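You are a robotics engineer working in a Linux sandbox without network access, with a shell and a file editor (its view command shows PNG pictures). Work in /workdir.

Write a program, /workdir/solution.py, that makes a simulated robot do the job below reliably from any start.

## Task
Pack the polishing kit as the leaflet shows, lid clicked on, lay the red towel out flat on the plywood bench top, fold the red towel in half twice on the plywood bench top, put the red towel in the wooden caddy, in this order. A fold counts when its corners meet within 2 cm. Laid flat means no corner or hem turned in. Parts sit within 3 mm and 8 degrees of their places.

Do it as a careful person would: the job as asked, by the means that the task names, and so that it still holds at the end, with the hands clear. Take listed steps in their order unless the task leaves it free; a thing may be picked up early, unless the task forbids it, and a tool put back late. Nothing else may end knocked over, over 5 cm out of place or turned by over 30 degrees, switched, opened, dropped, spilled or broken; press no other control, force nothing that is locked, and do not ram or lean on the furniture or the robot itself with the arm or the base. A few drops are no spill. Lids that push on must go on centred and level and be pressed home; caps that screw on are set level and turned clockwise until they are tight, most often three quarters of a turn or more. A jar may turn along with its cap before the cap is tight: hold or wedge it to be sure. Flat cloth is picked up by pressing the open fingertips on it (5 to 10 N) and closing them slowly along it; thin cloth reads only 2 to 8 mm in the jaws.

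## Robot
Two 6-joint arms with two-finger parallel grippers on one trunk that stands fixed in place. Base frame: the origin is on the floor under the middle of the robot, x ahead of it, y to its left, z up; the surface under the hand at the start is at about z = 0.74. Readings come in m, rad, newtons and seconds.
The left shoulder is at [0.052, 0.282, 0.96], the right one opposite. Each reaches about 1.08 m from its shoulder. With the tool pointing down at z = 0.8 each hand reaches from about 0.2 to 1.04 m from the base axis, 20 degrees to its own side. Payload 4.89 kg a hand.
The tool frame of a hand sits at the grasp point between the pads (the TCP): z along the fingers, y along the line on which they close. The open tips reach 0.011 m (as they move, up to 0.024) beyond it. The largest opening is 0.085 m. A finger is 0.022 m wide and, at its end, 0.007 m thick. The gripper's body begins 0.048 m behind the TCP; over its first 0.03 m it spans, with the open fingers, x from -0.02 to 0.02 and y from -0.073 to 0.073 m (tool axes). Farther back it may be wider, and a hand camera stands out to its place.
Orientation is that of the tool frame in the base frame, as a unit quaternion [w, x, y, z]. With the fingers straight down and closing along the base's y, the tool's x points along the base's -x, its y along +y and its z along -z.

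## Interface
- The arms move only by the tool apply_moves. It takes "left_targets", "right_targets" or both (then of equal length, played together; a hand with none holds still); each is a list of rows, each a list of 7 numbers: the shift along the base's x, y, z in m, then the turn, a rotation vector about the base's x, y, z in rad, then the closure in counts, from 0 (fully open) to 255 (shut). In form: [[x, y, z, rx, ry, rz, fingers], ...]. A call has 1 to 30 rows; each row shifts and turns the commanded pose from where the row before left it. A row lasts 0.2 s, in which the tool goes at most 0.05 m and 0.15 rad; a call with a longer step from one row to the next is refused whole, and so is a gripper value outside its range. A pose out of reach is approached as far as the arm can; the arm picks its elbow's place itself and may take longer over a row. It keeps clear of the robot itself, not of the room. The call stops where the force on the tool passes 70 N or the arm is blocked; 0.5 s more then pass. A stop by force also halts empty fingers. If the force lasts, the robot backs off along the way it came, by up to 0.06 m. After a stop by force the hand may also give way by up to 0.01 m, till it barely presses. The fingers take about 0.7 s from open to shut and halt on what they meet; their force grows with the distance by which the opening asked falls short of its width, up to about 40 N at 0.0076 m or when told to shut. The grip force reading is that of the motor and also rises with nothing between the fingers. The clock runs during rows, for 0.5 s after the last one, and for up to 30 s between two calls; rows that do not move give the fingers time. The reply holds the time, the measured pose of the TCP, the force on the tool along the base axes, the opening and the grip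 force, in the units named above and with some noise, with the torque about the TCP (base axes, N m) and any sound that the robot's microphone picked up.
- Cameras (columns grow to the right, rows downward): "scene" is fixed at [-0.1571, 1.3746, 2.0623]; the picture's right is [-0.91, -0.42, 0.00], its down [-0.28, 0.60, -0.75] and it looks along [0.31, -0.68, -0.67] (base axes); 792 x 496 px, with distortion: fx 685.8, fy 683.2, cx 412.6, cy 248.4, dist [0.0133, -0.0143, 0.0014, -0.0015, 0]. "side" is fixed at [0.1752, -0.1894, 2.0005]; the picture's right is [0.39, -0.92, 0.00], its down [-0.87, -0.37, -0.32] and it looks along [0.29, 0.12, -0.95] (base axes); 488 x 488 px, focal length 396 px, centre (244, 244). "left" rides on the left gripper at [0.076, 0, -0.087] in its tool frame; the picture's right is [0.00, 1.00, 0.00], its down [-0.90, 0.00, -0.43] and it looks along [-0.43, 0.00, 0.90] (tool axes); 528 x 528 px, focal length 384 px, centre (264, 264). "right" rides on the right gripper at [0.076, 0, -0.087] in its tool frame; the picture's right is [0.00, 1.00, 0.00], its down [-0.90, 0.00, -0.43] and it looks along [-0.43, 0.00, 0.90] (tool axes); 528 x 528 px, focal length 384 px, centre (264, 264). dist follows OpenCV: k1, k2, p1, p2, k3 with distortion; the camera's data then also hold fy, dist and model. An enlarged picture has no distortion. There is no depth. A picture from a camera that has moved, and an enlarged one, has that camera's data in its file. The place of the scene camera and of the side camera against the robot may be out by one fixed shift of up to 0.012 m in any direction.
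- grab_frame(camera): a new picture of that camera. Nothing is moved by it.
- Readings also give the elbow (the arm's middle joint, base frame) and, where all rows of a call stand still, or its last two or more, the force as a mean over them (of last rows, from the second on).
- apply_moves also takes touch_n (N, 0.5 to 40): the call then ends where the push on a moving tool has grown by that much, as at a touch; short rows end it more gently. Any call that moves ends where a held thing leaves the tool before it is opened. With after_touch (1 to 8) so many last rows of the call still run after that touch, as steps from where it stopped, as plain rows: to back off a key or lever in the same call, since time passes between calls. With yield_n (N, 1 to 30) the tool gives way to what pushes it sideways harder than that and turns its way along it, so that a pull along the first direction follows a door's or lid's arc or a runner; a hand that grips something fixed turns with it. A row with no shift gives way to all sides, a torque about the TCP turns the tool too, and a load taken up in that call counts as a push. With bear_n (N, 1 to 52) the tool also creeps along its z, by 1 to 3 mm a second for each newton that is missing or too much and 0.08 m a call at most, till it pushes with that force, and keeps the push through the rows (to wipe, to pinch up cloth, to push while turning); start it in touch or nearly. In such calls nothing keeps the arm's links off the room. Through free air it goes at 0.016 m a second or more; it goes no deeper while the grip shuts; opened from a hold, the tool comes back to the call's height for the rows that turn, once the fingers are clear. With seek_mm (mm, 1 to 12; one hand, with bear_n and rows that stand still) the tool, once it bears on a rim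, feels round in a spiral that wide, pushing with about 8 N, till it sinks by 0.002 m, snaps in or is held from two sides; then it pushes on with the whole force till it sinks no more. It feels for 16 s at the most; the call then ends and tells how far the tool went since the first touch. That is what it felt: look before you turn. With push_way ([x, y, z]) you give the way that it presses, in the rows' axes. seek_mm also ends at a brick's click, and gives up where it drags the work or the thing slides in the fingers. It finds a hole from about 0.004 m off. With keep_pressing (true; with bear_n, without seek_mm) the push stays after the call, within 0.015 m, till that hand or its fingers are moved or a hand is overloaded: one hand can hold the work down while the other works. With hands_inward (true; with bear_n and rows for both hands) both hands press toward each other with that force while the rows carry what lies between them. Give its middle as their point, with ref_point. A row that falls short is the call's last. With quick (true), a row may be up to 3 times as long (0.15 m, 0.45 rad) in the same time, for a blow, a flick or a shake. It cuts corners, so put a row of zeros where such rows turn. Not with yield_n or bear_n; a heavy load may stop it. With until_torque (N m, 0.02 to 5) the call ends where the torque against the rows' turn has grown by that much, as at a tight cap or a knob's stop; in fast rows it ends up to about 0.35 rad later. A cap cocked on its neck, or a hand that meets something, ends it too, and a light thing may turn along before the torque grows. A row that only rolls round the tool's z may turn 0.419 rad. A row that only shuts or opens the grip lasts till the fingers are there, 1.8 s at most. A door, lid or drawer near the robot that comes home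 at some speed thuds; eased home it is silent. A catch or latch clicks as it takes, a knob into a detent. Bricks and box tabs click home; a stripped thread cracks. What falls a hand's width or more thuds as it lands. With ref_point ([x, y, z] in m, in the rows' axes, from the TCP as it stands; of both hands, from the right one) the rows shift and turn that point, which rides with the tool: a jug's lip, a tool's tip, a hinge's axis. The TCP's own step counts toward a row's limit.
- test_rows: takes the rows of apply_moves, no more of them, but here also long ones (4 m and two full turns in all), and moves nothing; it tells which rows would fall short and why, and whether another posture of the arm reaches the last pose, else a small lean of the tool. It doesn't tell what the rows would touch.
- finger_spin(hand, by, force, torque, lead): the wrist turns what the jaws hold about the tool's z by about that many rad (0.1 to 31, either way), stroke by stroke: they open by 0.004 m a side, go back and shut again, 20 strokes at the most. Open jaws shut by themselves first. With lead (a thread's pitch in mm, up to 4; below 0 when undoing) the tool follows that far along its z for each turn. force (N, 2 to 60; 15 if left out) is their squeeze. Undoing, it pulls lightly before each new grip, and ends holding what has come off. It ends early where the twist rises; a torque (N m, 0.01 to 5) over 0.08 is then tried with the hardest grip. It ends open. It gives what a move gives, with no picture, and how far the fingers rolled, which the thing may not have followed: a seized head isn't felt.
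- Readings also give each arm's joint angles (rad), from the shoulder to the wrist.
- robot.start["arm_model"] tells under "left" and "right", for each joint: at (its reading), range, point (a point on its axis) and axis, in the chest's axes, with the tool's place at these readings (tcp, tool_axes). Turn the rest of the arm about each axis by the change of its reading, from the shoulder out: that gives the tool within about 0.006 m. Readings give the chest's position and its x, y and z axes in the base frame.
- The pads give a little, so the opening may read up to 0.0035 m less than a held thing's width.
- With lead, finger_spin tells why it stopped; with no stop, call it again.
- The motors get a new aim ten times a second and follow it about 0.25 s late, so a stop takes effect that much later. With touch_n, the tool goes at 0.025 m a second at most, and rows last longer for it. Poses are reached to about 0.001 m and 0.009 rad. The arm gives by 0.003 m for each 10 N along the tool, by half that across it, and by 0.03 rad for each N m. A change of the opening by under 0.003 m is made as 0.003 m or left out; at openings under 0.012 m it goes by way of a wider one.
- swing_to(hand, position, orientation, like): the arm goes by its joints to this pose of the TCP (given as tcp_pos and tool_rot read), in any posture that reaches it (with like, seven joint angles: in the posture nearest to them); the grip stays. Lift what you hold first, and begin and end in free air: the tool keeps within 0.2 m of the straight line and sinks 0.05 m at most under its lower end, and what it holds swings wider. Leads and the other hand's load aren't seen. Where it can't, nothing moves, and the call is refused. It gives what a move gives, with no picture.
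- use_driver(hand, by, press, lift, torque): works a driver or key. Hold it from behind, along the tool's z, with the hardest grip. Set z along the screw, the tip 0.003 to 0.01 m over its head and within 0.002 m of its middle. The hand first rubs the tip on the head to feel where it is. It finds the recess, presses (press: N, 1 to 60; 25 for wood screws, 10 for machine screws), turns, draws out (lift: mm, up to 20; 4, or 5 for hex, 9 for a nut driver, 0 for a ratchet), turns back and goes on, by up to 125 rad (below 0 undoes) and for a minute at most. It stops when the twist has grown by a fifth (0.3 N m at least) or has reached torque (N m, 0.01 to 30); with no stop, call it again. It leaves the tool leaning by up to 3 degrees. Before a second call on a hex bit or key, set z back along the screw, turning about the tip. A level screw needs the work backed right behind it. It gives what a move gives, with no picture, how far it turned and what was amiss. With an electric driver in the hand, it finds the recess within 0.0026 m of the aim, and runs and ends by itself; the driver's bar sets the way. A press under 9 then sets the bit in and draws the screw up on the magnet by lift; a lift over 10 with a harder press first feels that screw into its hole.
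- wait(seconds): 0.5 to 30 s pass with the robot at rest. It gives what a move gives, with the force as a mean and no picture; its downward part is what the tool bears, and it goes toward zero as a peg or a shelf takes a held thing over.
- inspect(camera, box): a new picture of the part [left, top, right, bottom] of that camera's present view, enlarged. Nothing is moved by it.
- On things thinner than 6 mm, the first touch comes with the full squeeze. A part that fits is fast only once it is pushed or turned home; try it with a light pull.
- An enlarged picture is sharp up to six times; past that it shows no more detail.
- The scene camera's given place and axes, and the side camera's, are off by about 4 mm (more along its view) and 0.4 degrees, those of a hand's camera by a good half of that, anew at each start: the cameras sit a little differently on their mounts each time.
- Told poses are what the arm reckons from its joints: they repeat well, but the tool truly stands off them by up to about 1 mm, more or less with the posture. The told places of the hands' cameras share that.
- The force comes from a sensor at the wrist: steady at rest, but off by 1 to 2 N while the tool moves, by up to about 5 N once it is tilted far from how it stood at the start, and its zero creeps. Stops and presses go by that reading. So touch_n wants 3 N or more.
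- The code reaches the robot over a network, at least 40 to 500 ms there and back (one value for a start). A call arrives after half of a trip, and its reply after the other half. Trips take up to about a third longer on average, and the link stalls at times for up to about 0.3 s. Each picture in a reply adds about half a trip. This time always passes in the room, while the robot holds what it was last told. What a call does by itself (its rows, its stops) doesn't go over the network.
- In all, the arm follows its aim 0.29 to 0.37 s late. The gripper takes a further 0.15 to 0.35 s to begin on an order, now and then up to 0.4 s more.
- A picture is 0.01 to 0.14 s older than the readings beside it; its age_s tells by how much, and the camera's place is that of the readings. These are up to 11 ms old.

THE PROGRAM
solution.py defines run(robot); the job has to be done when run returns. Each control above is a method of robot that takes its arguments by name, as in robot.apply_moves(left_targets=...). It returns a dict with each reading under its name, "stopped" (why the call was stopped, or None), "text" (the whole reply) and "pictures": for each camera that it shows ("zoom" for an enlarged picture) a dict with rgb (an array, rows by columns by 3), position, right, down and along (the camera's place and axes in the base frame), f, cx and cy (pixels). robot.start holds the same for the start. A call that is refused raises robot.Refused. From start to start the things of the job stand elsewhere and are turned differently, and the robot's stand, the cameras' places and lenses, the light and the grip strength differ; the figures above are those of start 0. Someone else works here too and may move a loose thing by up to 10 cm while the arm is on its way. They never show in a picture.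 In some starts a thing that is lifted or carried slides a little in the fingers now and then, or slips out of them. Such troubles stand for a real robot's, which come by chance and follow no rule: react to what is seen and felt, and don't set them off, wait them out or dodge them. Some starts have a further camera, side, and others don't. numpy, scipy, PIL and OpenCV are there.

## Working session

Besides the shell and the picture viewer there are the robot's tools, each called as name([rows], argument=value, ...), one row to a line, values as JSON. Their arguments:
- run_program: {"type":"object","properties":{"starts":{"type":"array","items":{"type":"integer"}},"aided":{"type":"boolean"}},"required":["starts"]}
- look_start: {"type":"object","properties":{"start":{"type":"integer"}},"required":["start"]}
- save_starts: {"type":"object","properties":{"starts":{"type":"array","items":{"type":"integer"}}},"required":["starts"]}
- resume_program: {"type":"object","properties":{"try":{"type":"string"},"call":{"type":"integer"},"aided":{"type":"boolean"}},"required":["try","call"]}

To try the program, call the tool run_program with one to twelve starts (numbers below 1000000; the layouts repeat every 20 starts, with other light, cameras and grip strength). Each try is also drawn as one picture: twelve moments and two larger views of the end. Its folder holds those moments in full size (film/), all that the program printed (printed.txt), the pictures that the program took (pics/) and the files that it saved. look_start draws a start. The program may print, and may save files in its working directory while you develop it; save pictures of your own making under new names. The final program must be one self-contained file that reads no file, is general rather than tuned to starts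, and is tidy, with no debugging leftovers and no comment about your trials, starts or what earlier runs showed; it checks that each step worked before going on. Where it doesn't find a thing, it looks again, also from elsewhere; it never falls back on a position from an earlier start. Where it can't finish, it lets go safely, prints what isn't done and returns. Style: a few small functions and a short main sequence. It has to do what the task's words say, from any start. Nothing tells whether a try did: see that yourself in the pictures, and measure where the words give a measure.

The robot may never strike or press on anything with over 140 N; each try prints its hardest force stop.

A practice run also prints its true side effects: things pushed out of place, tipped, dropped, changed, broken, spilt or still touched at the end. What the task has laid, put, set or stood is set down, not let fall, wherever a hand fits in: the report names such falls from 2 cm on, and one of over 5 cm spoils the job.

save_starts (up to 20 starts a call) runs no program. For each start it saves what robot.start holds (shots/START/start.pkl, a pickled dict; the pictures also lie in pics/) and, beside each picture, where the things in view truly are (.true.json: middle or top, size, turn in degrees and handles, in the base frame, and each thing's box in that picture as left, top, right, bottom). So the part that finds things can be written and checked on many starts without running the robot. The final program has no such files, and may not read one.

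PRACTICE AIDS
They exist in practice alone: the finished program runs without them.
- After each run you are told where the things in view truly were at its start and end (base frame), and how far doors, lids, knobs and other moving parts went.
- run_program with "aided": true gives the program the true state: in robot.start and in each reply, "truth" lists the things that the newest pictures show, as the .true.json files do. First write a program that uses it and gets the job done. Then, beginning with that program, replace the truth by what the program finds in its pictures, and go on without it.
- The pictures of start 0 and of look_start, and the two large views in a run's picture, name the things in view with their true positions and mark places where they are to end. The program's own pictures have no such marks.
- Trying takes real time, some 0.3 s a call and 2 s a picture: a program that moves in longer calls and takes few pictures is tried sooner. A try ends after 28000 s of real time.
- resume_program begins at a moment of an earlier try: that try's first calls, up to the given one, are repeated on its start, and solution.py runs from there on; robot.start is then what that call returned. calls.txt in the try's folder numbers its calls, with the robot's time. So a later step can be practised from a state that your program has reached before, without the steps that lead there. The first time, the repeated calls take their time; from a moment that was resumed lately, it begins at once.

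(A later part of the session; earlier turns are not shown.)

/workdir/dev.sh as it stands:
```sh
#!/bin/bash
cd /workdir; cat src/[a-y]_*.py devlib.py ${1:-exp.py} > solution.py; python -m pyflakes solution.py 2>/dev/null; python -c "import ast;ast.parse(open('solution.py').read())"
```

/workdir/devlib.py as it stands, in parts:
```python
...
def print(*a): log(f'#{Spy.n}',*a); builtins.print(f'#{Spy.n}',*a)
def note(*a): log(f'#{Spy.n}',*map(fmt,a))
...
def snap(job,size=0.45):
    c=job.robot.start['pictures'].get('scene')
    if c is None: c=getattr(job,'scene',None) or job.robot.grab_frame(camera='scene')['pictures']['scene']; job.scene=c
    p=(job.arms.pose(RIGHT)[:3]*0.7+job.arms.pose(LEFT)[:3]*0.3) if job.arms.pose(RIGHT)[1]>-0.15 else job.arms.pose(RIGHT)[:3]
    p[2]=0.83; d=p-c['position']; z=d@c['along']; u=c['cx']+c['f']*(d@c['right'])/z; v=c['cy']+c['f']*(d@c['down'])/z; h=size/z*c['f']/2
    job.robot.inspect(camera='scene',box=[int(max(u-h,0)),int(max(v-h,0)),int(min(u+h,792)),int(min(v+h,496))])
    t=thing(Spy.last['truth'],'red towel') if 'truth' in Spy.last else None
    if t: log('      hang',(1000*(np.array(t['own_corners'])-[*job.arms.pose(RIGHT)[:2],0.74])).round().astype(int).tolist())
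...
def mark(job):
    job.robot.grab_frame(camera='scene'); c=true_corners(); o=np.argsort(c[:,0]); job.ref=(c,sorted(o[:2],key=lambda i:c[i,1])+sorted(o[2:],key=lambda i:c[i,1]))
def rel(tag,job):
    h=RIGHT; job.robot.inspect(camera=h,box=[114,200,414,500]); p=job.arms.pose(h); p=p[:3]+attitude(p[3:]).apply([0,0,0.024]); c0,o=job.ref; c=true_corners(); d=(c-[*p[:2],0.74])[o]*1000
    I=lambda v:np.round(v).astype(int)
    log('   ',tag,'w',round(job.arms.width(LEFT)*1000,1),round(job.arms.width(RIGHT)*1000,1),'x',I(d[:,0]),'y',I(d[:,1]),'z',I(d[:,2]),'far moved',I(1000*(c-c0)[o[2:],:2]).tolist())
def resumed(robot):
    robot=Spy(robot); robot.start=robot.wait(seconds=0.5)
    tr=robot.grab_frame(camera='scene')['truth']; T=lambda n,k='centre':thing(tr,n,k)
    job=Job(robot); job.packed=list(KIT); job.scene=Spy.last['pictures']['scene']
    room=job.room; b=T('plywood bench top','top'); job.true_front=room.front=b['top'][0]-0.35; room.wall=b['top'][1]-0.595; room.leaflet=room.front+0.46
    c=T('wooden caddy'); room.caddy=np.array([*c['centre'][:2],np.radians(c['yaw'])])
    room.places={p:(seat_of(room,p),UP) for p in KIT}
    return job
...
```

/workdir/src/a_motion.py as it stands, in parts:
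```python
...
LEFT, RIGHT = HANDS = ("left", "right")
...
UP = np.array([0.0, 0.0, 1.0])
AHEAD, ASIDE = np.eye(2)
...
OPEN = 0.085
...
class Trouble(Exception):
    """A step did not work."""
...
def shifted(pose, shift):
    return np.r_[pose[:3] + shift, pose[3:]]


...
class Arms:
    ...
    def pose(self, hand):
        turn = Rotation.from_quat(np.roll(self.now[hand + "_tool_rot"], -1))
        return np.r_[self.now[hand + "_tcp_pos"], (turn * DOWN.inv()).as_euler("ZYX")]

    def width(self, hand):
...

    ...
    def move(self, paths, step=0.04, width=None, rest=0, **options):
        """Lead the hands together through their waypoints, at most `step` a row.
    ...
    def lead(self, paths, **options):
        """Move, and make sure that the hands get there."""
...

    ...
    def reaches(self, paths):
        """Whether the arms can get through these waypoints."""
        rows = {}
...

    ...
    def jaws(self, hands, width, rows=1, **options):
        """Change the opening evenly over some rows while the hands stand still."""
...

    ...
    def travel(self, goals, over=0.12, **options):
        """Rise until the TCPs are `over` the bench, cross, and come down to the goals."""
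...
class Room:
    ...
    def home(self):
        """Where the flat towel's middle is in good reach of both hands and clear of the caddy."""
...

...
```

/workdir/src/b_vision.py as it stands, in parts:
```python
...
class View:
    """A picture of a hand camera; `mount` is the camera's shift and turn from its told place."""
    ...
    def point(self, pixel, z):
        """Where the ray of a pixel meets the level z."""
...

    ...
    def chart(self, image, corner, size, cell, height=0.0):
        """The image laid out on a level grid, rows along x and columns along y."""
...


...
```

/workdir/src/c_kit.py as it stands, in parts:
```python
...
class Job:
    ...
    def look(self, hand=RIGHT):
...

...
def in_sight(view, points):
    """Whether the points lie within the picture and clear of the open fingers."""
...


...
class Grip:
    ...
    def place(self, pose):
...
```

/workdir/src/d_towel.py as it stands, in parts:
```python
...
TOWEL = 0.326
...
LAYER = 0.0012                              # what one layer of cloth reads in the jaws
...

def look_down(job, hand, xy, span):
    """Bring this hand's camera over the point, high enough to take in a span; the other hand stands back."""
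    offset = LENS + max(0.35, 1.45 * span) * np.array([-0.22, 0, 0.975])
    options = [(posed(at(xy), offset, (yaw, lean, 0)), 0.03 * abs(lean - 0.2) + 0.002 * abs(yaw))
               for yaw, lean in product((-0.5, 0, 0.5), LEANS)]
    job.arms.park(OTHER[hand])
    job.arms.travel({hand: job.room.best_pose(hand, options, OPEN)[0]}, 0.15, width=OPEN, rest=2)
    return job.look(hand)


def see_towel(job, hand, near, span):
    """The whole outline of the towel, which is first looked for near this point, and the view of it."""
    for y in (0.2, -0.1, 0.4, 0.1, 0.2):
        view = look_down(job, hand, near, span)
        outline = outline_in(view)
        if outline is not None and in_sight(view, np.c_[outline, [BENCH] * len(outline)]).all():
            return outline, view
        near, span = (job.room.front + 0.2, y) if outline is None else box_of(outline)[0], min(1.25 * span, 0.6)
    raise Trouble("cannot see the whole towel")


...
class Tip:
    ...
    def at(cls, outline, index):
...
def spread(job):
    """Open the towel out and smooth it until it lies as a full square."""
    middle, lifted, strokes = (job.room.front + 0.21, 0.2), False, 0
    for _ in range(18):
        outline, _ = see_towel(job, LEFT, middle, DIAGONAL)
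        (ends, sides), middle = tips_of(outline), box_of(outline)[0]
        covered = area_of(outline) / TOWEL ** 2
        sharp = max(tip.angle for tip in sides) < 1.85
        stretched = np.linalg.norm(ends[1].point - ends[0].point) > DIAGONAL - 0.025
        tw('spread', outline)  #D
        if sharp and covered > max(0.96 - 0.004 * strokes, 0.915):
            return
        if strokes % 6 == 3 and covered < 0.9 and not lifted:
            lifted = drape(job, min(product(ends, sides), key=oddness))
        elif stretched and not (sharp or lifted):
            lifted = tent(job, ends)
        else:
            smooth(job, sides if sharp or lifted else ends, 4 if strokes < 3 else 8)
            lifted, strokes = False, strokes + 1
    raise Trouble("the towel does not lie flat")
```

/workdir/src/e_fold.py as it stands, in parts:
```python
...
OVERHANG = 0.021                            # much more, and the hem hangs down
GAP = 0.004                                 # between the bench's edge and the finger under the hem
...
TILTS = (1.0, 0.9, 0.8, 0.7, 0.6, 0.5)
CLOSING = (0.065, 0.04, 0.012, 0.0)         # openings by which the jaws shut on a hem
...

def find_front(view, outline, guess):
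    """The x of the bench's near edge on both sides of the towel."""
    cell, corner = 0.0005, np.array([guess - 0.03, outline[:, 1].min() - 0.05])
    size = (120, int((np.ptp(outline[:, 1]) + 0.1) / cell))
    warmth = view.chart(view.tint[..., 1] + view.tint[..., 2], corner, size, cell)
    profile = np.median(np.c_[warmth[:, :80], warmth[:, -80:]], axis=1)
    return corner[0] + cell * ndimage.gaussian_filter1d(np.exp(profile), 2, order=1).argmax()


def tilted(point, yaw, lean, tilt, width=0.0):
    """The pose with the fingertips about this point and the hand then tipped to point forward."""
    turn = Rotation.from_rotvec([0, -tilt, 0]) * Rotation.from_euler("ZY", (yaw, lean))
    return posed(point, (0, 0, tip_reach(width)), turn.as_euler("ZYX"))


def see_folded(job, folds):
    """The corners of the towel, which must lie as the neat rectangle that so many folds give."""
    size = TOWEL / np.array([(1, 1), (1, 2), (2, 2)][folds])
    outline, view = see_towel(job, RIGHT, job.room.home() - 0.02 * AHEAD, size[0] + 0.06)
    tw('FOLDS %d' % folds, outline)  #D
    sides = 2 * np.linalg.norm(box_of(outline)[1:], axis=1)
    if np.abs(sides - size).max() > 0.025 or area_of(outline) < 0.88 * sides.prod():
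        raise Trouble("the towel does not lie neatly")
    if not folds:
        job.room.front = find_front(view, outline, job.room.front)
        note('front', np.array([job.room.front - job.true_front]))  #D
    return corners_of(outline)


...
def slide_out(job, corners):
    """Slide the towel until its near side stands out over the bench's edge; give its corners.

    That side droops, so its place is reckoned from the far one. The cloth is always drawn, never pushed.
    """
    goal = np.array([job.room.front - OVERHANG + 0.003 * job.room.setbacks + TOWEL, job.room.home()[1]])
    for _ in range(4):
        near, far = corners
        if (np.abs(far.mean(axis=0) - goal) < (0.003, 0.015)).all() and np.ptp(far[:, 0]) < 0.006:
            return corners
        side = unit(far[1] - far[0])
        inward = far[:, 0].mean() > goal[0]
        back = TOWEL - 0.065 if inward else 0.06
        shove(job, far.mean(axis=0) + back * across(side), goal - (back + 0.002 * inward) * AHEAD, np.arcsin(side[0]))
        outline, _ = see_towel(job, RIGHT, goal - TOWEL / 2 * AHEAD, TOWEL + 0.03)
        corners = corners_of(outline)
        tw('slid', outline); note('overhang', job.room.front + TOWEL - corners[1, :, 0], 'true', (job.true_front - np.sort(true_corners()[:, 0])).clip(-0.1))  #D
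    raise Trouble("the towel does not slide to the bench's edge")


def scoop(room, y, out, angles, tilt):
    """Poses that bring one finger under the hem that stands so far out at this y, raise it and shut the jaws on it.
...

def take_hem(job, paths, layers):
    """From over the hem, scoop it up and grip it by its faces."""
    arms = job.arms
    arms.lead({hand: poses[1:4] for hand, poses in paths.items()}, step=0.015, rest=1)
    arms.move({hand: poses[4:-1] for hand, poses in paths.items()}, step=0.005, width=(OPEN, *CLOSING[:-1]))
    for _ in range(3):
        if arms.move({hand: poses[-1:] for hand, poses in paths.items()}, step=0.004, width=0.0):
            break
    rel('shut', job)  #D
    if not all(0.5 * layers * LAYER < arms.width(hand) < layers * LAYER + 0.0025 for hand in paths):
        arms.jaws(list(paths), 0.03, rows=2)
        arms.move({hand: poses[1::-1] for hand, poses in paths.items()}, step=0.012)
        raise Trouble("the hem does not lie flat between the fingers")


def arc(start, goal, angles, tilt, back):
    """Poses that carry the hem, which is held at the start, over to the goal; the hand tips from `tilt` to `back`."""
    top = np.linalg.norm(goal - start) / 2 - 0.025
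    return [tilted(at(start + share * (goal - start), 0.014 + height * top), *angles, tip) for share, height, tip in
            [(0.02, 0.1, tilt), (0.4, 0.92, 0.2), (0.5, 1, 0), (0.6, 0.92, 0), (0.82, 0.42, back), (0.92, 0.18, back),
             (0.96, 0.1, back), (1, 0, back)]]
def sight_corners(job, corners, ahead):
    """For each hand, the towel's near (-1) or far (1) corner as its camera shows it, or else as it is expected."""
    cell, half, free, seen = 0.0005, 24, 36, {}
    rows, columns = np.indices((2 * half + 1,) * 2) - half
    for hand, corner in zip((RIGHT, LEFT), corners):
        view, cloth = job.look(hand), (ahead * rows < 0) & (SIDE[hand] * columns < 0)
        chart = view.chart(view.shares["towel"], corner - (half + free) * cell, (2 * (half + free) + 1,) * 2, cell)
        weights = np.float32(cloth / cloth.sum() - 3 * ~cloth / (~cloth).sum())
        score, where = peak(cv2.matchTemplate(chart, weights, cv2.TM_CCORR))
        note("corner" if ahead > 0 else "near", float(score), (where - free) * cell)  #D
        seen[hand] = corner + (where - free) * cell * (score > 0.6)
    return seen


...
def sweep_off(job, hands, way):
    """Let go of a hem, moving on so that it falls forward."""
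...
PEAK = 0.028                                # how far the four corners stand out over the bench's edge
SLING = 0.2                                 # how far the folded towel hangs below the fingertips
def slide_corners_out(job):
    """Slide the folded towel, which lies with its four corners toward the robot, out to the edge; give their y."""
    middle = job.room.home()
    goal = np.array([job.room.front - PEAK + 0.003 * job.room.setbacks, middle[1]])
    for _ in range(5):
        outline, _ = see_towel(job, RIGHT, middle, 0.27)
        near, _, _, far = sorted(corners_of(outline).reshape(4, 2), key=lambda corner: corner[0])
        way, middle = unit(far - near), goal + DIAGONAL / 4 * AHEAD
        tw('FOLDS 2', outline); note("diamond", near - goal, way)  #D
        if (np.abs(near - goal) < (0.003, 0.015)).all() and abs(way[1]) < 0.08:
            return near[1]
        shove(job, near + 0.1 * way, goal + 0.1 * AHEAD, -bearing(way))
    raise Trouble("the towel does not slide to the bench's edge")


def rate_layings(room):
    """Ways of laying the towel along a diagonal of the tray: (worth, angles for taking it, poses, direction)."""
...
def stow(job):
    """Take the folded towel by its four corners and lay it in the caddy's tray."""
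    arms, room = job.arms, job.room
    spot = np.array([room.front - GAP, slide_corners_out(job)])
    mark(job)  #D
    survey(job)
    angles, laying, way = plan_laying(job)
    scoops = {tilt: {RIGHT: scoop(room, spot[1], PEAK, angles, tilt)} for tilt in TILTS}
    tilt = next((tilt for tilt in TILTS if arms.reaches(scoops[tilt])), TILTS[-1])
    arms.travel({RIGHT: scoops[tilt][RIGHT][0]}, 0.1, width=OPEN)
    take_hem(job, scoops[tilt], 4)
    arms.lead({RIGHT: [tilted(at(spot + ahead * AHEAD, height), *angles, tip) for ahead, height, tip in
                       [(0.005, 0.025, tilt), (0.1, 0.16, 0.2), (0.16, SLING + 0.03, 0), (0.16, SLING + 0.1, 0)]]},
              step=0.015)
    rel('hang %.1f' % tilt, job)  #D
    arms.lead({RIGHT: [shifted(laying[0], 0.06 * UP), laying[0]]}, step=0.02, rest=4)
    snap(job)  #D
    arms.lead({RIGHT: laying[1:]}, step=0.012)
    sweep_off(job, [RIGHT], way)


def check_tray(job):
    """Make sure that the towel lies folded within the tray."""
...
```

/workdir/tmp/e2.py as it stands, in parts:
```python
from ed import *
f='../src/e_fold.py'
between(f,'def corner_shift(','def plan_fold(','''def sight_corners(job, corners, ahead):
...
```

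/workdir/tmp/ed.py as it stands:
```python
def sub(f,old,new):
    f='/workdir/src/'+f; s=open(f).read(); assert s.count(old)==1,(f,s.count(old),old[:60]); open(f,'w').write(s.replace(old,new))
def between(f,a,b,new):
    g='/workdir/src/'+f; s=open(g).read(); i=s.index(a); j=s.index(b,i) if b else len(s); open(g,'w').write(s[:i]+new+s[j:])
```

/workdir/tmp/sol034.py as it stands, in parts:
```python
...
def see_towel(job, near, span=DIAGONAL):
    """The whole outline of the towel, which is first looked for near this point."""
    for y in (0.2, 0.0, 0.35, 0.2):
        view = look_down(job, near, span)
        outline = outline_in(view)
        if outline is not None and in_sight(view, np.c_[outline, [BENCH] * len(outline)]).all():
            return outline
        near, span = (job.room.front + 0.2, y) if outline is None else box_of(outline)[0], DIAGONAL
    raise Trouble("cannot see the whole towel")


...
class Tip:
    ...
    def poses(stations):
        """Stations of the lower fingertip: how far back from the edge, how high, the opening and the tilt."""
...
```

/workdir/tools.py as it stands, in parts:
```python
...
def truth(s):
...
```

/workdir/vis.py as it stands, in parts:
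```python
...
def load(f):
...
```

```bash
cd /workdir; cat pick.py; cat vis.py 2>/dev/null || cat tmp/vis.py; cat py; ls runs | tail -30; grep -n "front\|near\|corner\|shut\|FOLDS\|diamond" runs/075_start38/log.txt | cut -c1-170
```

```text
import sys,glob
from PIL import Image,ImageDraw
# usage: pick.py cols size run:num[:crop] ...
cols,sz=int(sys.argv[1]),int(sys.argv[2]); it=sys.argv[3:]
W=Image.new('RGB',(cols*sz,sz*((len(it)+cols-1)//cols)))
for i,s in enumerate(it):
    r,n,*c=s.split(':'); f=[f for f in sorted(glob.glob(f'/workdir/runs/{r.replace("_","_start")}/pics/{n}*.png'))][0]
    im=Image.open(f).convert('RGB')
    if c: im=im.crop((84,0,444,360))
    im=im.resize((sz,int(sz*im.size[1]/im.size[0])),Image.LANCZOS); ImageDraw.Draw(im).text((3,3),s,fill=(0,255,255)); W.paste(im,((i%cols)*sz,(i//cols)*sz))
W.save('/workdir/tmp/sheet.png')
import sys; sys.path.insert(0,'/workdir')
from tools import *
import glob as _g
for f in sorted(_g.glob('/workdir/src/[a-y]_*.py')): exec(compile(open(f).read(),f,'exec'))
np.set_printoptions(precision=4,suppress=True,linewidth=170)
TN=dict(zip(['wax tin','tin lid','round waxing brush','phial of polish','carnauba stick'],KIT))
def logs(pat='011'):
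    for r in sorted(_g.glob(f'/workdir/runs/{pat}*')):
        s=int(r.split('start')[1]); yield s,truth(s),pickle.load(open(r+'/log.pkl','rb'))
PAL=dict(wood=(200,170,110),pale=(255,255,200),tray=(150,80,40),towel=(255,0,120),yellow=(255,255,0),grey=(180,200,255),black=(0,0,0),red=(255,0,0),brown=(70,30,0),green=(0,160,0))
def classes(v): return sum(v.shares[k][...,None]*np.array(c) for k,c in PAL.items()).astype(np.uint8)
def load(f):
    if ':' in f:
        r,n=f.split(':'); f=sorted(_g.glob(f'/workdir/runs/{r.replace("_","_start")}/pics/{n}*.png'))[0]
    d=json.load(open(f[:-4]+'.json')); d={k:(np.array(v) if isinstance(v,list) else v) for k,v in d.items()}; d['rgb']=cv2.imread(f)[...,::-1].copy(); return d
import json
#!/bin/bash
cd /workdir; PYTHONPATH=/workdir:$PYTHONPATH python "$@"
072_start23
073_start21
073_start27
073_start28
073_start29
073_start30
073_start31
073_start37
073_start39
074_start23
074_start25
074_start28
074_start29
074_start30
074_start32
074_start37
074_start39
075_start20
075_start21
075_start22
075_start24
075_start26
075_start27
075_start31
075_start33
075_start34
075_start35
075_start36
075_start38
076_start27
28:#195 FOLDS 0 open 1.000 top 6 box 324x322 fill 0.966 area 0.951 diag 463 464
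29:#195 front [4.]
35:#214 near 0.902 [-4.4 -6.4]
36:#215 near 0.912 [-0.   9.5]
37:    shut w 2.0 1.7 x [-18 -14 307 312] y [-22 303 -29 299] z [15 12  1  3] far moved [[-1, -1], [-1, 1]]
38:#222 corner 0.894 [ 1.  -5.5]
39:#223 corner 0.920 [ 5.2 11. ]
42:#232 FOLDS 1 open 0.500 top 12 box 326x161 fill 0.951 area 0.473 GAP 3 [[3, 0], [2, 0]]
44:#240 FOLDS 1 open 0.510 top 11 box 328x162 fill 0.938 area 0.471 GAP 3 [[0, 3], [0, 1]]
48:#252 near 0.897 [-0.6 -3. ]
49:#253 near 0.908 [1.5 8.8]
51:    shut w 2.3 2.3 x [-19 -20 301 301] y [139 142 120 123] z [19 21  1  2] far moved [[-14, -1], [-14, -2]]
52:#260 corner 0.697 [-14.1   4.6]
53:#261 corner 0.913 [-10.2   7.2]
56:#270 FOLDS 2 open 0.270 top 17 box 167x165 fill 0.958 area 0.249 GAP 20 [[-20, -5], [-20, -1], [-2, -1]]
57:#278 FOLDS 2 open 0.280 top 18 box 171x164 fill 0.957 area 0.254 GAP 20 [[17, -11], [15, -14], [2, -2]]
58:#278 diamond [114.6   6.7] [ 1.   -0.05]
59:#285 FOLDS 2 open 0.270 top 18 box 171x165 fill 0.951 area 0.254 GAP 20 [[18, -10], [16, -13], [3, -2]]
60:#285 diamond [0.7 0.1] [ 1. -0.]
62:    shut w 84.8 3.6 x [-21 -23  -9  -7] y [  0   2 -12  -9] z [21 20 12 10] far moved [[2, 0], [2, 0]]
```

```bash
cd /workdir; python pick.py 3 440 075_38:195 075_38:214 075_38:215 075_38:252 075_38:253 075_38:285; ls runs/075_start38/pics | sed -n '1,200p' | tr '\n' ' ' | tail -c 900
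```

```text
210_left.json 210_left.png 220_left.json 220_left.png 230_left.json 230_left.png 233_right.json 233_right.png 241_right.json 241_right.png 248_right.json 248_right.png 251_scene.json 251_scene.png 253_right.json 253_right.png 254_left.json 254_left.png 258_zoom.json 258_zoom.png 262_right.json 262_right.png 263_left.json 263_left.png 265_zoom.json 265_zoom.png 272_right.json 272_right.png 281_right.json 281_right.png 288_right.json 288_right.png 292_scene.json 292_scene.png 294_right.json 294_right.png 295_left.json 295_left.png 299_zoom.json 299_zoom.png 302_right.json 302_right.png 303_left.json 303_left.png 305_zoom.json 305_zoom.png 313_right.json 313_right.png 322_right.json 322_right.png 329_right.json 329_right.png 330_scene.json 330_scene.png 332_right.json 332_right.png 339_zoom.json 339_zoom.png 341_zoom.json 341_zoom.png 345_zoom.json 345_zoom.png 351_right.json 351_right.png Traceback (most recent call last):
  File "/workdir/pick.py", line 7, in <module>
    r,n,*c=s.split(':'); f=[f for f in sorted(glob.glob(f'/workdir/runs/{r.replace("_","_start")}/pics/{n}*.png'))][0]
                           ~~~~~~~~~~~~~~~~~~~~~~~~~~~~~~~~~~~~~~~~~~~~~~~~~~~~~~~~~~~~~~~~~~~~~~~~~~~~~~~~~~~~~~~~^^^
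IndexError: list index out of range
```

View /workdir/tmp/sheet.png

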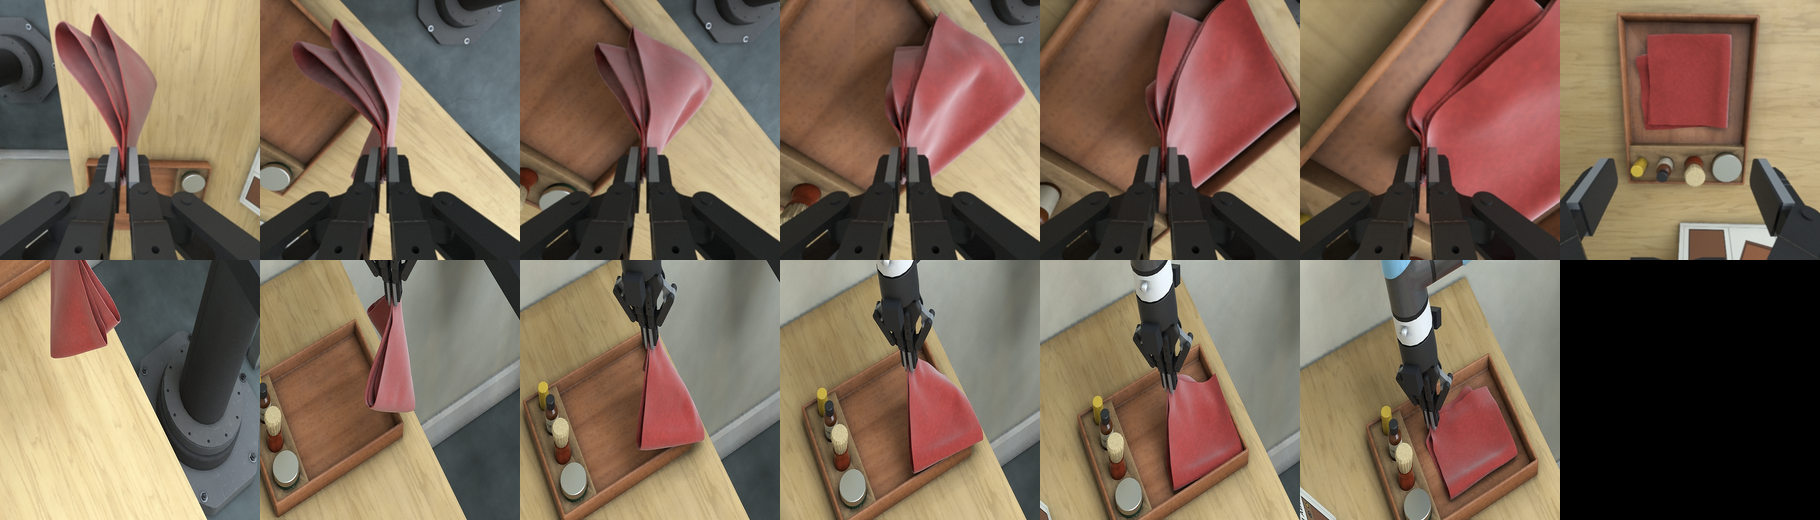

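```bash
cd /workdir; python pick.py 3 440 075_38:233 075_38:253 075_38:254 075_38:294 075_38:295 075_38:329
```

```text
(no output)
```

View /workdir/tmp/sheet.png

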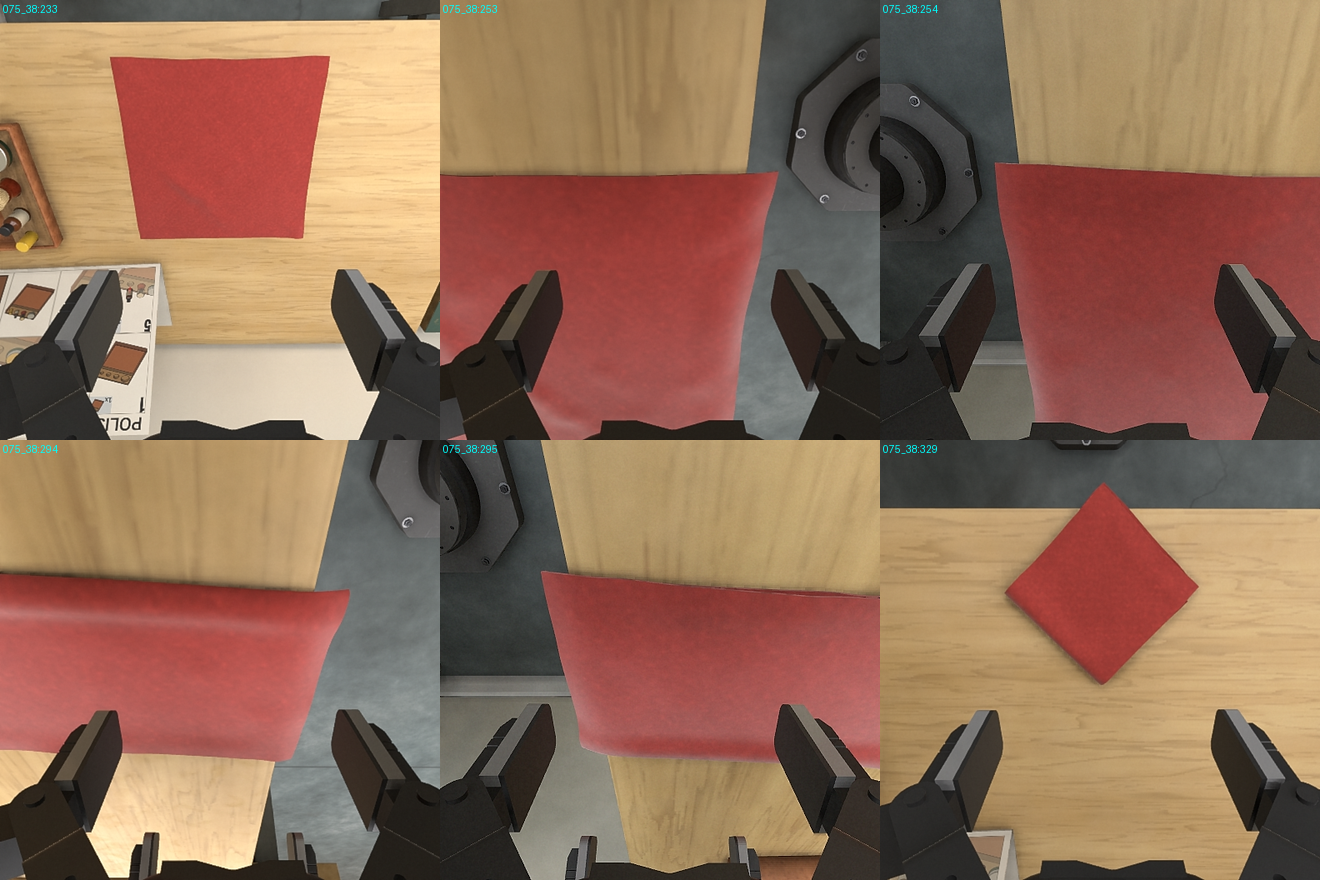

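```bash
cd /workdir; grep -h " ! " runs/07[045]*/log.txt | sed 's/^#[0-9]* //' | cut -c1-150 | sed 's/[0-9.]\+/N/g' | sort | uniq -c | sort -rn | head -20; grep -B3 -A3 "79" runs/075_start38/log.txt | grep -v hang | cut -c1-200 | tail -12; cat tools.py | head -40
```

```text
     20 ! apply_moves stopped in row N (right hand): the force on the tool changed by as much as was asked; the commanded pose now lies on the row's line, as
     11 ! apply_moves stopped in row N (right hand): the held thing left the tool; the commanded pose is now the measured one []
      4 ! apply_moves stopped in row N (right hand): it sank and bears again, or is held from two sides; the commanded pose is now the measured one []
      2 ! apply_moves stopped in row N (right hand): it sank and bears again, or is held from two sides; the commanded pose is now the measured one ['heard: s
      2 ! apply_moves None ['heard: snap']
      1 ! apply_moves stopped in row N (left hand): the force on the tool passed its limit at N N (the readings are from after the stop); the commanded pose 
#255 ! apply_moves stopped in row 9 (left hand): the force on the tool passed its limit at 79 N (the readings are from after the stop); the commanded pose is now the measured one []
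    shut w 2.3 2.3 x [-19 -20 301 301] y [139 142 120 123] z [19 21  1  2] far moved [[-14, -1], [-14, -2]]
#260 corner 0.697 [-14.1   4.6]
#261 corner 0.913 [-10.2   7.2]
--
#278 diamond [114.6   6.7] [ 1.   -0.05]
#285 FOLDS 2 open 0.270 top 18 box 171x165 fill 0.951 area 0.254 GAP 20 [[18, -10], [16, -13], [3, -2]]
#285 diamond [0.7 0.1] [ 1. -0.]
#289 stow 0.003 [-0.75  0.66] [ 0.79  0.19 -0.31]
    shut w 84.8 3.6 x [-21 -23  -9  -7] y [  0   2 -12  -9] z [21 20 12 10] far moved [[2, 0], [2, 0]]
#306 TRAY open 0.270 top 24 box 169x166 fill 0.946 area 0.251 GAP 19 [[-4, 17], [-1, -2], [-3, 10]]
#306 [-79.1  35.9]
import json,pickle,numpy as np,cv2
def truth(s):
    T={}
    for c in ['scene','side','left','right']:
        try:
            for t in json.load(open(f'/workdir/shots/{s}/pics/000_{c}.true.json'))['things']:
                T[t['name']+('_top' if 'top' in t else '')]=t
        except FileNotFoundError: pass
    return T
def start(s): return pickle.load(open(f'/workdir/shots/{s}/start.pkl','rb'))
import glob
from PIL import Image
def load(path):
    c=json.load(open(path[:-4]+'.json')); c={k:(np.array(v) if isinstance(v,list) else v) for k,v in c.items()}
    c['rgb']=np.array(Image.open(path).convert('RGB')); return c
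def pics(run,pat=''): return sorted(glob.glob(f'/workdir/runs/{run}*/pics/*{pat}*.png'))
def project(c,p):
    d=np.asarray(p)-c['position']; z=d@c['along']
    return np.stack([c['cx']+c['f']*(d@c['right'])/z, c['cy']+c.get('fy',c['f'])*(d@c['down'])/z],-1)
def rect(c,o,ux,uy,nx,ny,res,z):
    X,Y=np.meshgrid((np.arange(nx)-nx/2)*res,(np.arange(ny)-ny/2)*res)
    P=np.asarray(o)[:2]+X[...,None]*ux+Y[...,None]*uy; P=np.dstack([P,np.full(X.shape,z)])
    uv=project(c,P).astype(np.float32)-0.5
    return cv2.remap(c['rgb'],uv[...,0],uv[...,1],cv2.INTER_LINEAR)
def save(name,im): Image.fromarray(im).save('/workdir/tmp/'+name)
```

```bash
cd /workdir/tmp; cat > e1.py <<'E'
from ed import *
between('e_fold.py','def find_front','def tilted','')
sub('d_towel.py','''def look_down(job''','''def find_front(view, guess):
    """The x of the bench's near edge, from the stretches of it that neither towel nor fingers hide."""
    cell, corner, size = 0.0005, np.array([guess - 0.03, view.place[1] - 0.3]), (120, 1200)
    ys = corner[1] + cell * np.arange(size[1])
    shown = np.all([in_sight(view, np.array([at((x, y)) for y in ys])) for x in (guess - 0.03, guess + 0.03)], axis=0)
    shown &= view.chart(view.shares["towel"], corner, size, cell).max(axis=0) < 0.3
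    if shown.sum() < 40:
        return guess
    warmth = np.median(view.chart(view.tint[..., 1] + view.tint[..., 2], corner, size, cell)[:, shown], axis=1)
    return corner[0] + cell * ndimage.gaussian_filter1d(np.exp(warmth), 2, order=1).argmax()


def look_down(job''')
E
python e1.py; cat > ff.py <<'E'
from vis import *
import re
for r in sorted(glob.glob('/workdir/runs/07[45]*')):
    s=int(r.split('start')[1]); T=truth(s%20); tf=T['plywood bench top_top']['top'][0]-0.35
    out=[]
    for f in sorted(glob.glob(r+'/pics/*_right.png')+glob.glob(r+'/pics/*_left.png'))[-26:]:
        p=load(f); v=View(p)
        if v.shares['towel'].mean()<0.03 or p['position'][1]<-0.25: continue
        g=tf+0.0061; x=find_front(v,g)
        out.append('%s%s:%s'%('L' if 'left' in f else 'R','h' if p['position'][2]<1.0 else '','-' if x==g else '%.1f'%(1000*(x-tf))))
    print(s,' '.join(out))
E
cd ..; ./py tmp/ff.py
```

```text
23 Rh:-0.9 Rh:-0.4 Rh:0.1 L:- L:-0.4 L:-0.4 L:-0.4 L:-0.4 R:- R:-1.9 R:-1.9 Rh:- Lh:- R:- R:- R:-1.9 Rh:- Lh:- R:- R:-0.4 R:-0.9
25 Rh:- L:- L:- L:0.1 L:-0.4 R:- R:-1.4 R:-1.4 Rh:- Lh:- R:- R:- R:-1.4 Rh:- Lh:- R:- R:- R:-1.4
28 Rh:- L:- L:- L:- L:2.6 L:3.1 L:2.6 R:4.6 R:3.6 R:4.6 R:3.6 R:2.6 Rh:- Lh:- R:- R:- R:3.6 Rh:- Lh:- R:4.1 R:- R:4.1
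29 L:0.1 L:- L:0.1 L:-0.4 R:- R:1.1 R:1.1 Rh:- Lh:- R:- R:- R:1.1 Rh:- Lh:- R:- R:- R:1.6
30 Rh:- Rh:- L:1.6 L:0.6 L:0.1 L:0.1 L:0.1 R:- R:-0.4 R:-0.4 Rh:- Lh:- R:-0.9 R:-0.9 R:-0.9 R:-0.4 Rh:- Lh:- R:- R:- R:-0.9
32 Rh:- Rh:- Rh:- L:- L:- L:0.1 L:0.1 L:-0.4 L:0.6 L:0.1 R:- R:1.1 Rh:- Lh:- R:- R:- R:1.1 R:1.1 Rh:- Lh:- R:- R:2.6 R:1.1
37 L:- L:0.6 L:2.1 L:0.6 L:0.6 R:- R:-4.4 R:-3.9 R:-4.4 R:-4.4 Rh:- Lh:- R:-3.9 R:-4.4 R:-3.9 R:-3.9 Rh:- Lh:- R:- R:- R:-1.9
39 L:- L:-3.4 L:-3.4 L:-3.9 R:- R:1.6 R:0.6 R:1.6 R:0.6 Rh:- Lh:- R:1.6 R:1.6 R:2.1 Rh:- Lh:- R:- R:- R:1.6
20 Rh:-1.9 L:2.6 L:2.1 L:1.6 L:2.1 R:- R:-2.9 R:-2.9 Rh:1.6 Lh:-0.9 Rh:- Lh:- R:-2.9 R:-2.4 R:-2.4 Rh:1.6 Lh:-1.4 Rh:- Lh:- R:- R:- R:-2.4
21 L:- L:7.6 L:6.6 L:6.6 L:6.6 R:-3.4 R:-4.4 R:-2.9 R:-4.9 Rh:-1.9 Lh:1.1 Rh:- Lh:- R:-3.4 R:-3.4 R:-2.4 R:-2.4 Rh:-1.4 Lh:1.1 Rh:- Lh:- R:- R:- R:-3.9
22 L:- L:- L:-0.9 L:-1.4 L:-1.4 L:-1.4 R:- R:4.6 R:6.6 Rh:4.6 Lh:0.1 Rh:- Lh:- R:5.1 R:5.1 R:4.6 Rh:4.6 Lh:0.6 Rh:- Lh:- R:- R:- R:-
24 L:- L:-2.9 L:-2.9 L:-2.9 R:- R:-1.4 R:-0.4 Rh:-0.4 Lh:0.1 Rh:- Lh:- R:- R:- R:-0.9 R:-0.9 Rh:0.1 Lh:1.6 Rh:- Lh:- R:- R:0.6 R:-0.9
26 L:- L:- L:-5.9 L:-7.9 L:-4.9 L:-4.4 R:- R:-2.4 R:-1.9 Rh:1.1 Lh:-0.9 Rh:- Lh:- R:- R:- R:-1.9 Rh:1.1 Lh:-0.4 Rh:- Lh:- R:- R:- R:-1.4
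27 Rh:- L:- L:-2.9 L:-2.9 L:-2.9 R:- R:-1.4 R:-0.9 Rh:3.1 Lh:-3.9 Rh:- Lh:- R:- R:- R:-2.4 Rh:4.1 Lh:-3.9 Rh:- Lh:- R:-4.4 R:-4.4 R:-1.4
31 L:- L:- L:0.1 L:-1.4 L:-1.4 R:- R:0.6 R:-1.4 R:0.6 R:-0.9 Rh:0.6 Lh:2.6 Rh:- Lh:- R:0.6 R:0.6 R:0.1 Rh:1.1 Lh:2.6 Rh:- Lh:- R:- R:- R:0.1
33 L:- L:1.1 L:1.1 L:1.1 R:- R:-0.4 Rh:0.1 Lh:-2.4 Rh:- Lh:- R:- R:- R:-0.4 Rh:0.6 Lh:-2.4 Rh:- Lh:- R:- R:-0.4 R:-0.4
34 Rh:-0.9 L:-2.4 L:-2.4 L:1.1 L:-0.9 L:-0.4 R:- R:-0.9 R:-0.9 Rh:-1.4 Lh:1.1 Rh:- Lh:- R:-0.4 R:-0.4 R:-0.9 Rh:-0.9 Lh:1.1 Rh:- Lh:- R:- R:- R:-0.9
35 L:- L:- L:- L:3.1 L:3.1 L:3.6 R:- R:3.1 Rh:0.6 Lh:1.6 Rh:- Lh:- R:- R:- R:3.6 Rh:0.6 Lh:1.6 Rh:- Lh:- R:- R:4.1 R:2.6
36 L:1.6 L:0.1 L:-0.4 L:-0.4 R:1.6 R:2.1 R:2.6 Rh:2.6 Lh:-0.9 Rh:- Lh:- R:2.6 R:2.6 R:2.6 Rh:3.1 Lh:-0.9 Rh:- Lh:- R:- R:- R:1.6
38 L:- L:- L:0.6 L:- L:0.6 L:0.6 R:- R:- R:- Rh:1.1 Lh:3.6 Rh:- Lh:- R:- R:- R:5.6 Rh:1.1 Lh:4.1 Rh:- Lh:- R:- R:- R:5.6
```

```bash
cd /workdir/tmp; cat > e2.py <<'E'
from ed import *
sub('d_towel.py','''    ys = corner[1] + cell * np.arange(size[1])
    shown = np.all([in_sight(view, np.array([at((x, y)) for y in ys])) for x in (guess - 0.03, guess + 0.03)], axis=0)
''','''    shown = in_sight(view, at((guess - 0.005, corner[1])) + np.outer(range(size[1]), (0, cell, 0)))
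''')
sub('d_towel.py','''    """The whole outline of the towel, which is first looked for near this point, and the view of it."""''',
'''    """The whole outline of the towel, which is first looked for near this point.

    The bench's edge is noted from the same picture, so that the camera's errors cancel between the two.
    """''')
sub('d_towel.py','''            return outline, view
''','''            job.room.front = find_front(view, job.room.front)
            return outline
''')
sub('d_towel.py','outline, _ = see_towel(job, LEFT','outline = see_towel(job, LEFT')
sub('e_fold.py','outline, view = see_towel(job, RIGHT, job.room.home() - 0.02','outline = see_towel(job, RIGHT, job.room.home() - 0.02')
sub('e_fold.py','''    if not folds:
        job.room.front = find_front(view, outline, job.room.front)
        note('front', np.array([job.room.front - job.true_front]))  #D
''','')
between('e_fold.py','    goal = np.array([job.room.front - OVERHANG','        near, far = corners','''    for _ in range(4):
        goal = np.array([job.room.front - OVERHANG + 0.003 * job.room.setbacks + TOWEL, job.room.home()[1]])
''')
sub('e_fold.py','''        outline, _ = see_towel(job, RIGHT, goal - TOWEL / 2 * AHEAD, TOWEL + 0.03)
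''','''        outline = see_towel(job, RIGHT, goal - TOWEL / 2 * AHEAD, TOWEL + 0.03)
''')
between('e_fold.py','def take_hem','def arc','''def take_hem(job, paths, layers):
    """From over the hem, scoop it up and grip it by its faces; the bench's edge is sighted from close by first."""
    arms, shift = job.arms, (find_front(job.look(), job.room.front) - job.room.front, 0, 0)
    note('front', np.array([job.room.front - job.true_front, job.room.front + shift[0] - job.true_front]))  #D

    def stage(first, last):
        return {hand: [shifted(pose, shift) for pose in poses[first:last]] for hand, poses in paths.items()}

    shut = (arms.move(stage(1, 4), step=0.015, rest=1)
            and arms.move(stage(4, -1), step=0.005, width=(OPEN, *CLOSING[:-1]), touch_n=15)
            and any(arms.move(stage(-1, None), step=0.004, width=0.0) for _ in range(3)))
    rel('shut', job)  #D
    if not (shut and all(0.5 * layers * LAYER < arms.width(hand) < layers * LAYER + 0.0025 for hand in paths)):
        arms.jaws(list(paths), max(0.03, *map(arms.width, paths)), rows=2)
        arms.move({hand: [shifted(arms.pose(hand), (-0.03, 0, 0)), poses[1], poses[0]] for hand, poses in paths.items()},
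                  step=0.012)
        raise Trouble("the hem does not lie flat between the fingers")


''')
sub('e_fold.py','''        chart = view.chart(view.shares["towel"], corner - (half + free) * cell, (2 * (half + free) + 1,) * 2, cell)
''','''        chart = view.chart(view.shares["towel"], corner - (half + free) * cell, (2 * (half + free) + 1,) * 2, cell,
                           0.0035 * ahead)
''')
between('e_fold.py','    middle = job.room.home()\n    goal = np.array([job.room.front - PEAK','        near, _, _, far','''    middle = job.room.home()
    for _ in range(5):
        outline = see_towel(job, RIGHT, middle, 0.27)
        goal = np.array([job.room.front - PEAK + 0.003 * job.room.setbacks, job.room.home()[1]])
''')
E
python e2.py; cd ..; grep -n "see_towel" src/*.py; ./py tmp/ff.py | cut -c1-220 | tail -12
```

```text
src/d_towel.py:49:def see_towel(job, hand, near, span):
src/d_towel.py:244:        outline = see_towel(job, LEFT, middle, DIAGONAL)
src/e_fold.py:32:    outline = see_towel(job, RIGHT, job.room.home() - 0.02 * AHEAD, size[0] + 0.06)
src/e_fold.py:60:        outline = see_towel(job, RIGHT, goal - TOWEL / 2 * AHEAD, TOWEL + 0.03)
src/e_fold.py:185:        outline = see_towel(job, RIGHT, middle, 0.27)
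20 Rh:-1.9 L:2.6 L:2.1 L:1.6 L:2.1 R:-2.9 R:-2.9 R:-2.9 Rh:1.6 Lh:-0.9 Rh:- Lh:- R:-2.9 R:-2.4 R:-2.4 Rh:1.6 Lh:-1.4 Rh:- Lh:- R:- R:- R:-2.4
21 L:6.6 L:7.6 L:6.6 L:6.6 L:6.6 R:-3.4 R:-4.4 R:-2.9 R:-4.9 Rh:-1.9 Lh:1.1 Rh:- Lh:- R:-3.4 R:-3.4 R:-2.4 R:-2.4 Rh:-1.4 Lh:1.1 Rh:- Lh:- R:- R:- R:-3.9
22 L:-0.9 L:- L:-0.9 L:-1.4 L:-0.9 L:-1.4 R:7.1 R:4.6 R:6.6 Rh:4.6 Lh:0.1 Rh:- Lh:- R:5.1 R:5.1 R:4.6 Rh:4.6 Lh:0.6 Rh:- Lh:- R:- R:- R:-
24 L:-3.4 L:-2.9 L:-2.9 L:-2.9 R:-1.4 R:-1.4 R:-0.4 Rh:-0.4 Lh:0.1 Rh:- Lh:- R:-1.4 R:-1.4 R:-0.9 R:-0.9 Rh:0.1 Lh:1.6 Rh:- Lh:- R:- R:0.6 R:-0.9
26 L:-4.4 L:- L:-5.9 L:-7.9 L:-4.9 L:-4.4 R:-1.9 R:-2.4 R:-1.9 Rh:1.1 Lh:-0.9 Rh:- Lh:- R:-2.4 R:-2.4 R:-1.9 Rh:1.1 Lh:-0.4 Rh:- Lh:- R:-1.9 R:- R:-1.4
27 Rh:- L:-2.9 L:-2.9 L:-2.9 L:-2.9 R:-2.4 R:-1.4 R:-0.9 Rh:3.1 Lh:-3.9 Rh:- Lh:- R:-2.4 R:-1.9 R:-2.4 Rh:4.1 Lh:-3.9 Rh:- Lh:- R:-4.4 R:-4.4 R:-1.4
31 L:-1.4 L:-1.4 L:0.1 L:-1.4 L:-1.4 R:-0.4 R:0.1 R:-1.4 R:0.6 R:-0.9 Rh:0.6 Lh:2.6 Rh:- Lh:- R:0.6 R:0.6 R:0.1 Rh:1.1 Lh:2.6 Rh:- Lh:- R:- R:- R:0.1
33 L:1.1 L:1.1 L:0.6 L:1.1 R:-0.9 R:-0.4 Rh:0.1 Lh:-2.4 Rh:- Lh:- R:-0.9 R:-0.9 R:-0.4 Rh:0.6 Lh:-2.4 Rh:- Lh:- R:- R:-0.4 R:-0.4
34 Rh:-0.9 L:-1.9 L:-2.4 L:1.1 L:-0.9 L:-0.4 R:-0.9 R:-0.9 R:-0.9 Rh:-1.4 Lh:1.1 Rh:- Lh:- R:-0.4 R:-0.4 R:-0.9 Rh:-0.9 Lh:1.1 Rh:- Lh:- R:- R:- R:-0.9
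35 L:3.6 L:- L:3.6 L:3.1 L:3.1 L:3.6 R:3.1 R:3.1 Rh:0.6 Lh:1.6 Rh:- Lh:- R:3.1 R:3.1 R:3.6 Rh:0.6 Lh:1.6 Rh:- Lh:- R:- R:4.1 R:2.6
36 L:1.6 L:0.1 L:-0.4 L:-0.4 R:1.6 R:2.1 R:2.1 Rh:2.6 Lh:-0.9 Rh:- Lh:- R:2.6 R:2.6 R:2.6 Rh:3.1 Lh:-0.9 Rh:- Lh:- R:- R:- R:1.6
38 L:0.6 L:0.6 L:0.6 L:0.6 L:0.6 L:0.6 R:- R:- R:- Rh:1.1 Lh:3.6 Rh:- Lh:- R:5.6 R:5.6 R:5.6 Rh:1.1 Lh:4.6 Rh:- Lh:- R:- R:- R:5.6
```

```bash
cd /workdir/tmp; cat > e3.py <<'E'
from ed import *
sub('e_fold.py','''    spot = np.array([room.front - GAP, slide_corners_out(job)])
    mark(job)  #D
''','''    y = slide_corners_out(job)
    spot = np.array([room.front - GAP, y])
    mark(job)  #D
''')
sub('e_fold.py','scoop(room, spot[1], PEAK','scoop(room, y, PEAK')
E
python e3.py; cd ..; cat tmp/seq.py; cat > exp2.py <<'E'
VAR=dict(pick=lambda way,tilt,lean: way[1]<0 and way[0]>0 and abs(tilt-0.15)<0.02, flip=-1)
def run(robot):
    job=resumed(robot); arms=job.arms; room=job.room
    y=slide_corners_out(job); spot = np.array([room.front - GAP, y]); mark(job)
    opts=sorted([o for o in rate_layings(room) if VAR['pick'](o[3],-np.sign(o[1][0])*o[2][0][5],o[1][1])],key=lambda o:-o[0])
    _,angles,laying,way=next(o for o in opts if arms.reaches({RIGHT:o[2]})); angles=(angles[0]*VAR['flip'],angles[1]); note('way',way,laying[0][3:],angles)
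    scoops = {tilt: {RIGHT: scoop(room, spot[1], PEAK, angles, tilt)} for tilt in TILTS}
    tilt = next((tilt for tilt in TILTS if arms.reaches(scoops[tilt])), TILTS[-1])
    arms.travel({RIGHT: scoops[tilt][RIGHT][0]}, 0.1, width=OPEN,rest=2)
    take_hem(job, scoops[tilt], 4)
    arms.lead({RIGHT: [tilted(at(spot + ahead * AHEAD, height), *angles, tip) for ahead, height, tip in
                       [(0.005, 0.025, tilt), (0.1, 0.16, 0.2), (0.16, SLING + 0.03, 0), (0.16, SLING + 0.1, 0)]]}, step=0.015,rest=2)
    job.look(); snap(job,0.35)
    arms.lead({RIGHT: [shifted(laying[0], 0.06 * UP), laying[0]]}, step=0.02, rest=4)
    job.look(); snap(job,0.35)
    for p in (laying[1:4],[0.6*laying[3]+0.4*laying[4]],[0.25*laying[3]+0.75*laying[4]],laying[4:]):
        arms.lead({RIGHT: p}, step=0.012); job.look(); snap(job,0.35)
    sweep_off(job, [RIGHT], way); check_tray(job)
    builtins.print(*[l for l in open('log.txt') if 'TRAY' in l or 'way' in l or 'front' in l or 'shut' in l])
E
./dev.sh exp2.py
```

```text
import sys,glob
from PIL import Image,ImageDraw
r=sorted(glob.glob(f'/workdir/runs/{sys.argv[1]}*'))[0]; n=int(sys.argv[2]); sz=int(sys.argv[3]) if len(sys.argv)>3 else 260
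P=sorted(glob.glob(r+'/pics/*.png')); R=[p for p in P if 'right' in p][-n-1:]; Z=[p for p in P if 'zoom' in p][-n:]
W=Image.new('RGB',((n+1)*sz,2*sz))
for j,row in enumerate((R,Z)):
    for i,p in enumerate(row): W.paste(Image.open(p).convert('RGB').resize((sz,sz),Image.LANCZOS),(i*sz,j*sz))
W.save('/workdir/tmp/sheet.png')
```

resume_program(try="075_start27", call=269, aided=true)

```text
start 27: the program ran to its end; ended at 697 s after 39 calls; force stops 0; side effects: none; picture: runs/077_start27/film.png
truly, at the start (base frame, m): wooden caddy middle [0.691, -0.268, 0.755], turned -91.0 degrees; wax tin middle [0.771, -0.012, 0.755], turned 172.0 degrees; round waxing brush middle [0.864, -0.079, 0.776], turned -67.0 degrees; phial of polish middle [0.599, -0.038, 0.776], turned 176.0 degrees; carnauba stick middle [0.666, -0.062, 0.765], turned 42.0 degrees; tin lid middle [0.766, -0.098, 0.745], turned 88.0 degrees; red towel middle [0.695, 0.205, 0.744], its own corners [[0.653, 0.179, 0.742], [0.539, 0.035, 0.741], [0.698, 0.246, 0.742], [0.861, 0.365, 0.741]], 68% lying open; plywood bench top top [0.84, 0.015, 0.74], turned -90.0 degrees; wooden caddy top [0.654, -0.268, 0.745], turned -91.0 degrees
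truly, at the end (base frame, m): wooden caddy middle [0.689, -0.267, 0.755], turned -91.0 degrees; wax tin middle [0.803, -0.192, 0.767], turned 138.0 degrees; round waxing brush middle [0.801, -0.255, 0.788], turned -148.0 degrees; phial of polish middle [0.8, -0.31, 0.788], turned 95.0 degrees; carnauba stick middle [0.8, -0.358, 0.777], turned -39.0 degrees; tin lid middle [0.803, -0.192, 0.779], turned -168.0 degrees; red towel middle [0.656, -0.277, 0.751], its own corners [[0.735, -0.345, 0.748], [0.741, -0.344, 0.749], [0.737, -0.347, 0.751], [0.739, -0.352, 0.746]], 25% lying open; plywood bench top top [0.84, 0.015, 0.74], turned -90.0 degrees; wooden caddy top [0.652, -0.267, 0.745], turned -91.0 degrees; leaflet middle [1.058, -0.077, 0.873], turned -92.0 degrees
#8 way [ 0.69 -0.72] [0.77 0.   0.15] (1.5707963267948966, -1.1102230246251565e-16)
 #12 front [-2.5  3.5]
     shut w 84.8 4.4 x [-23 -22 -21 -18] y [3 7 0 2] z [24 25 26 23] far moved [[3, 1], [4, 0]]
 #39 TRAY open 0.250 top 39 box 172x168 fill 0.916 area 0.250 GAP 8 [[-4, 7], [2, 8], [-2, 5]]
```

```bash
cd /workdir; python tmp/seq.py 077 6 260
```

```text
(no output)
```

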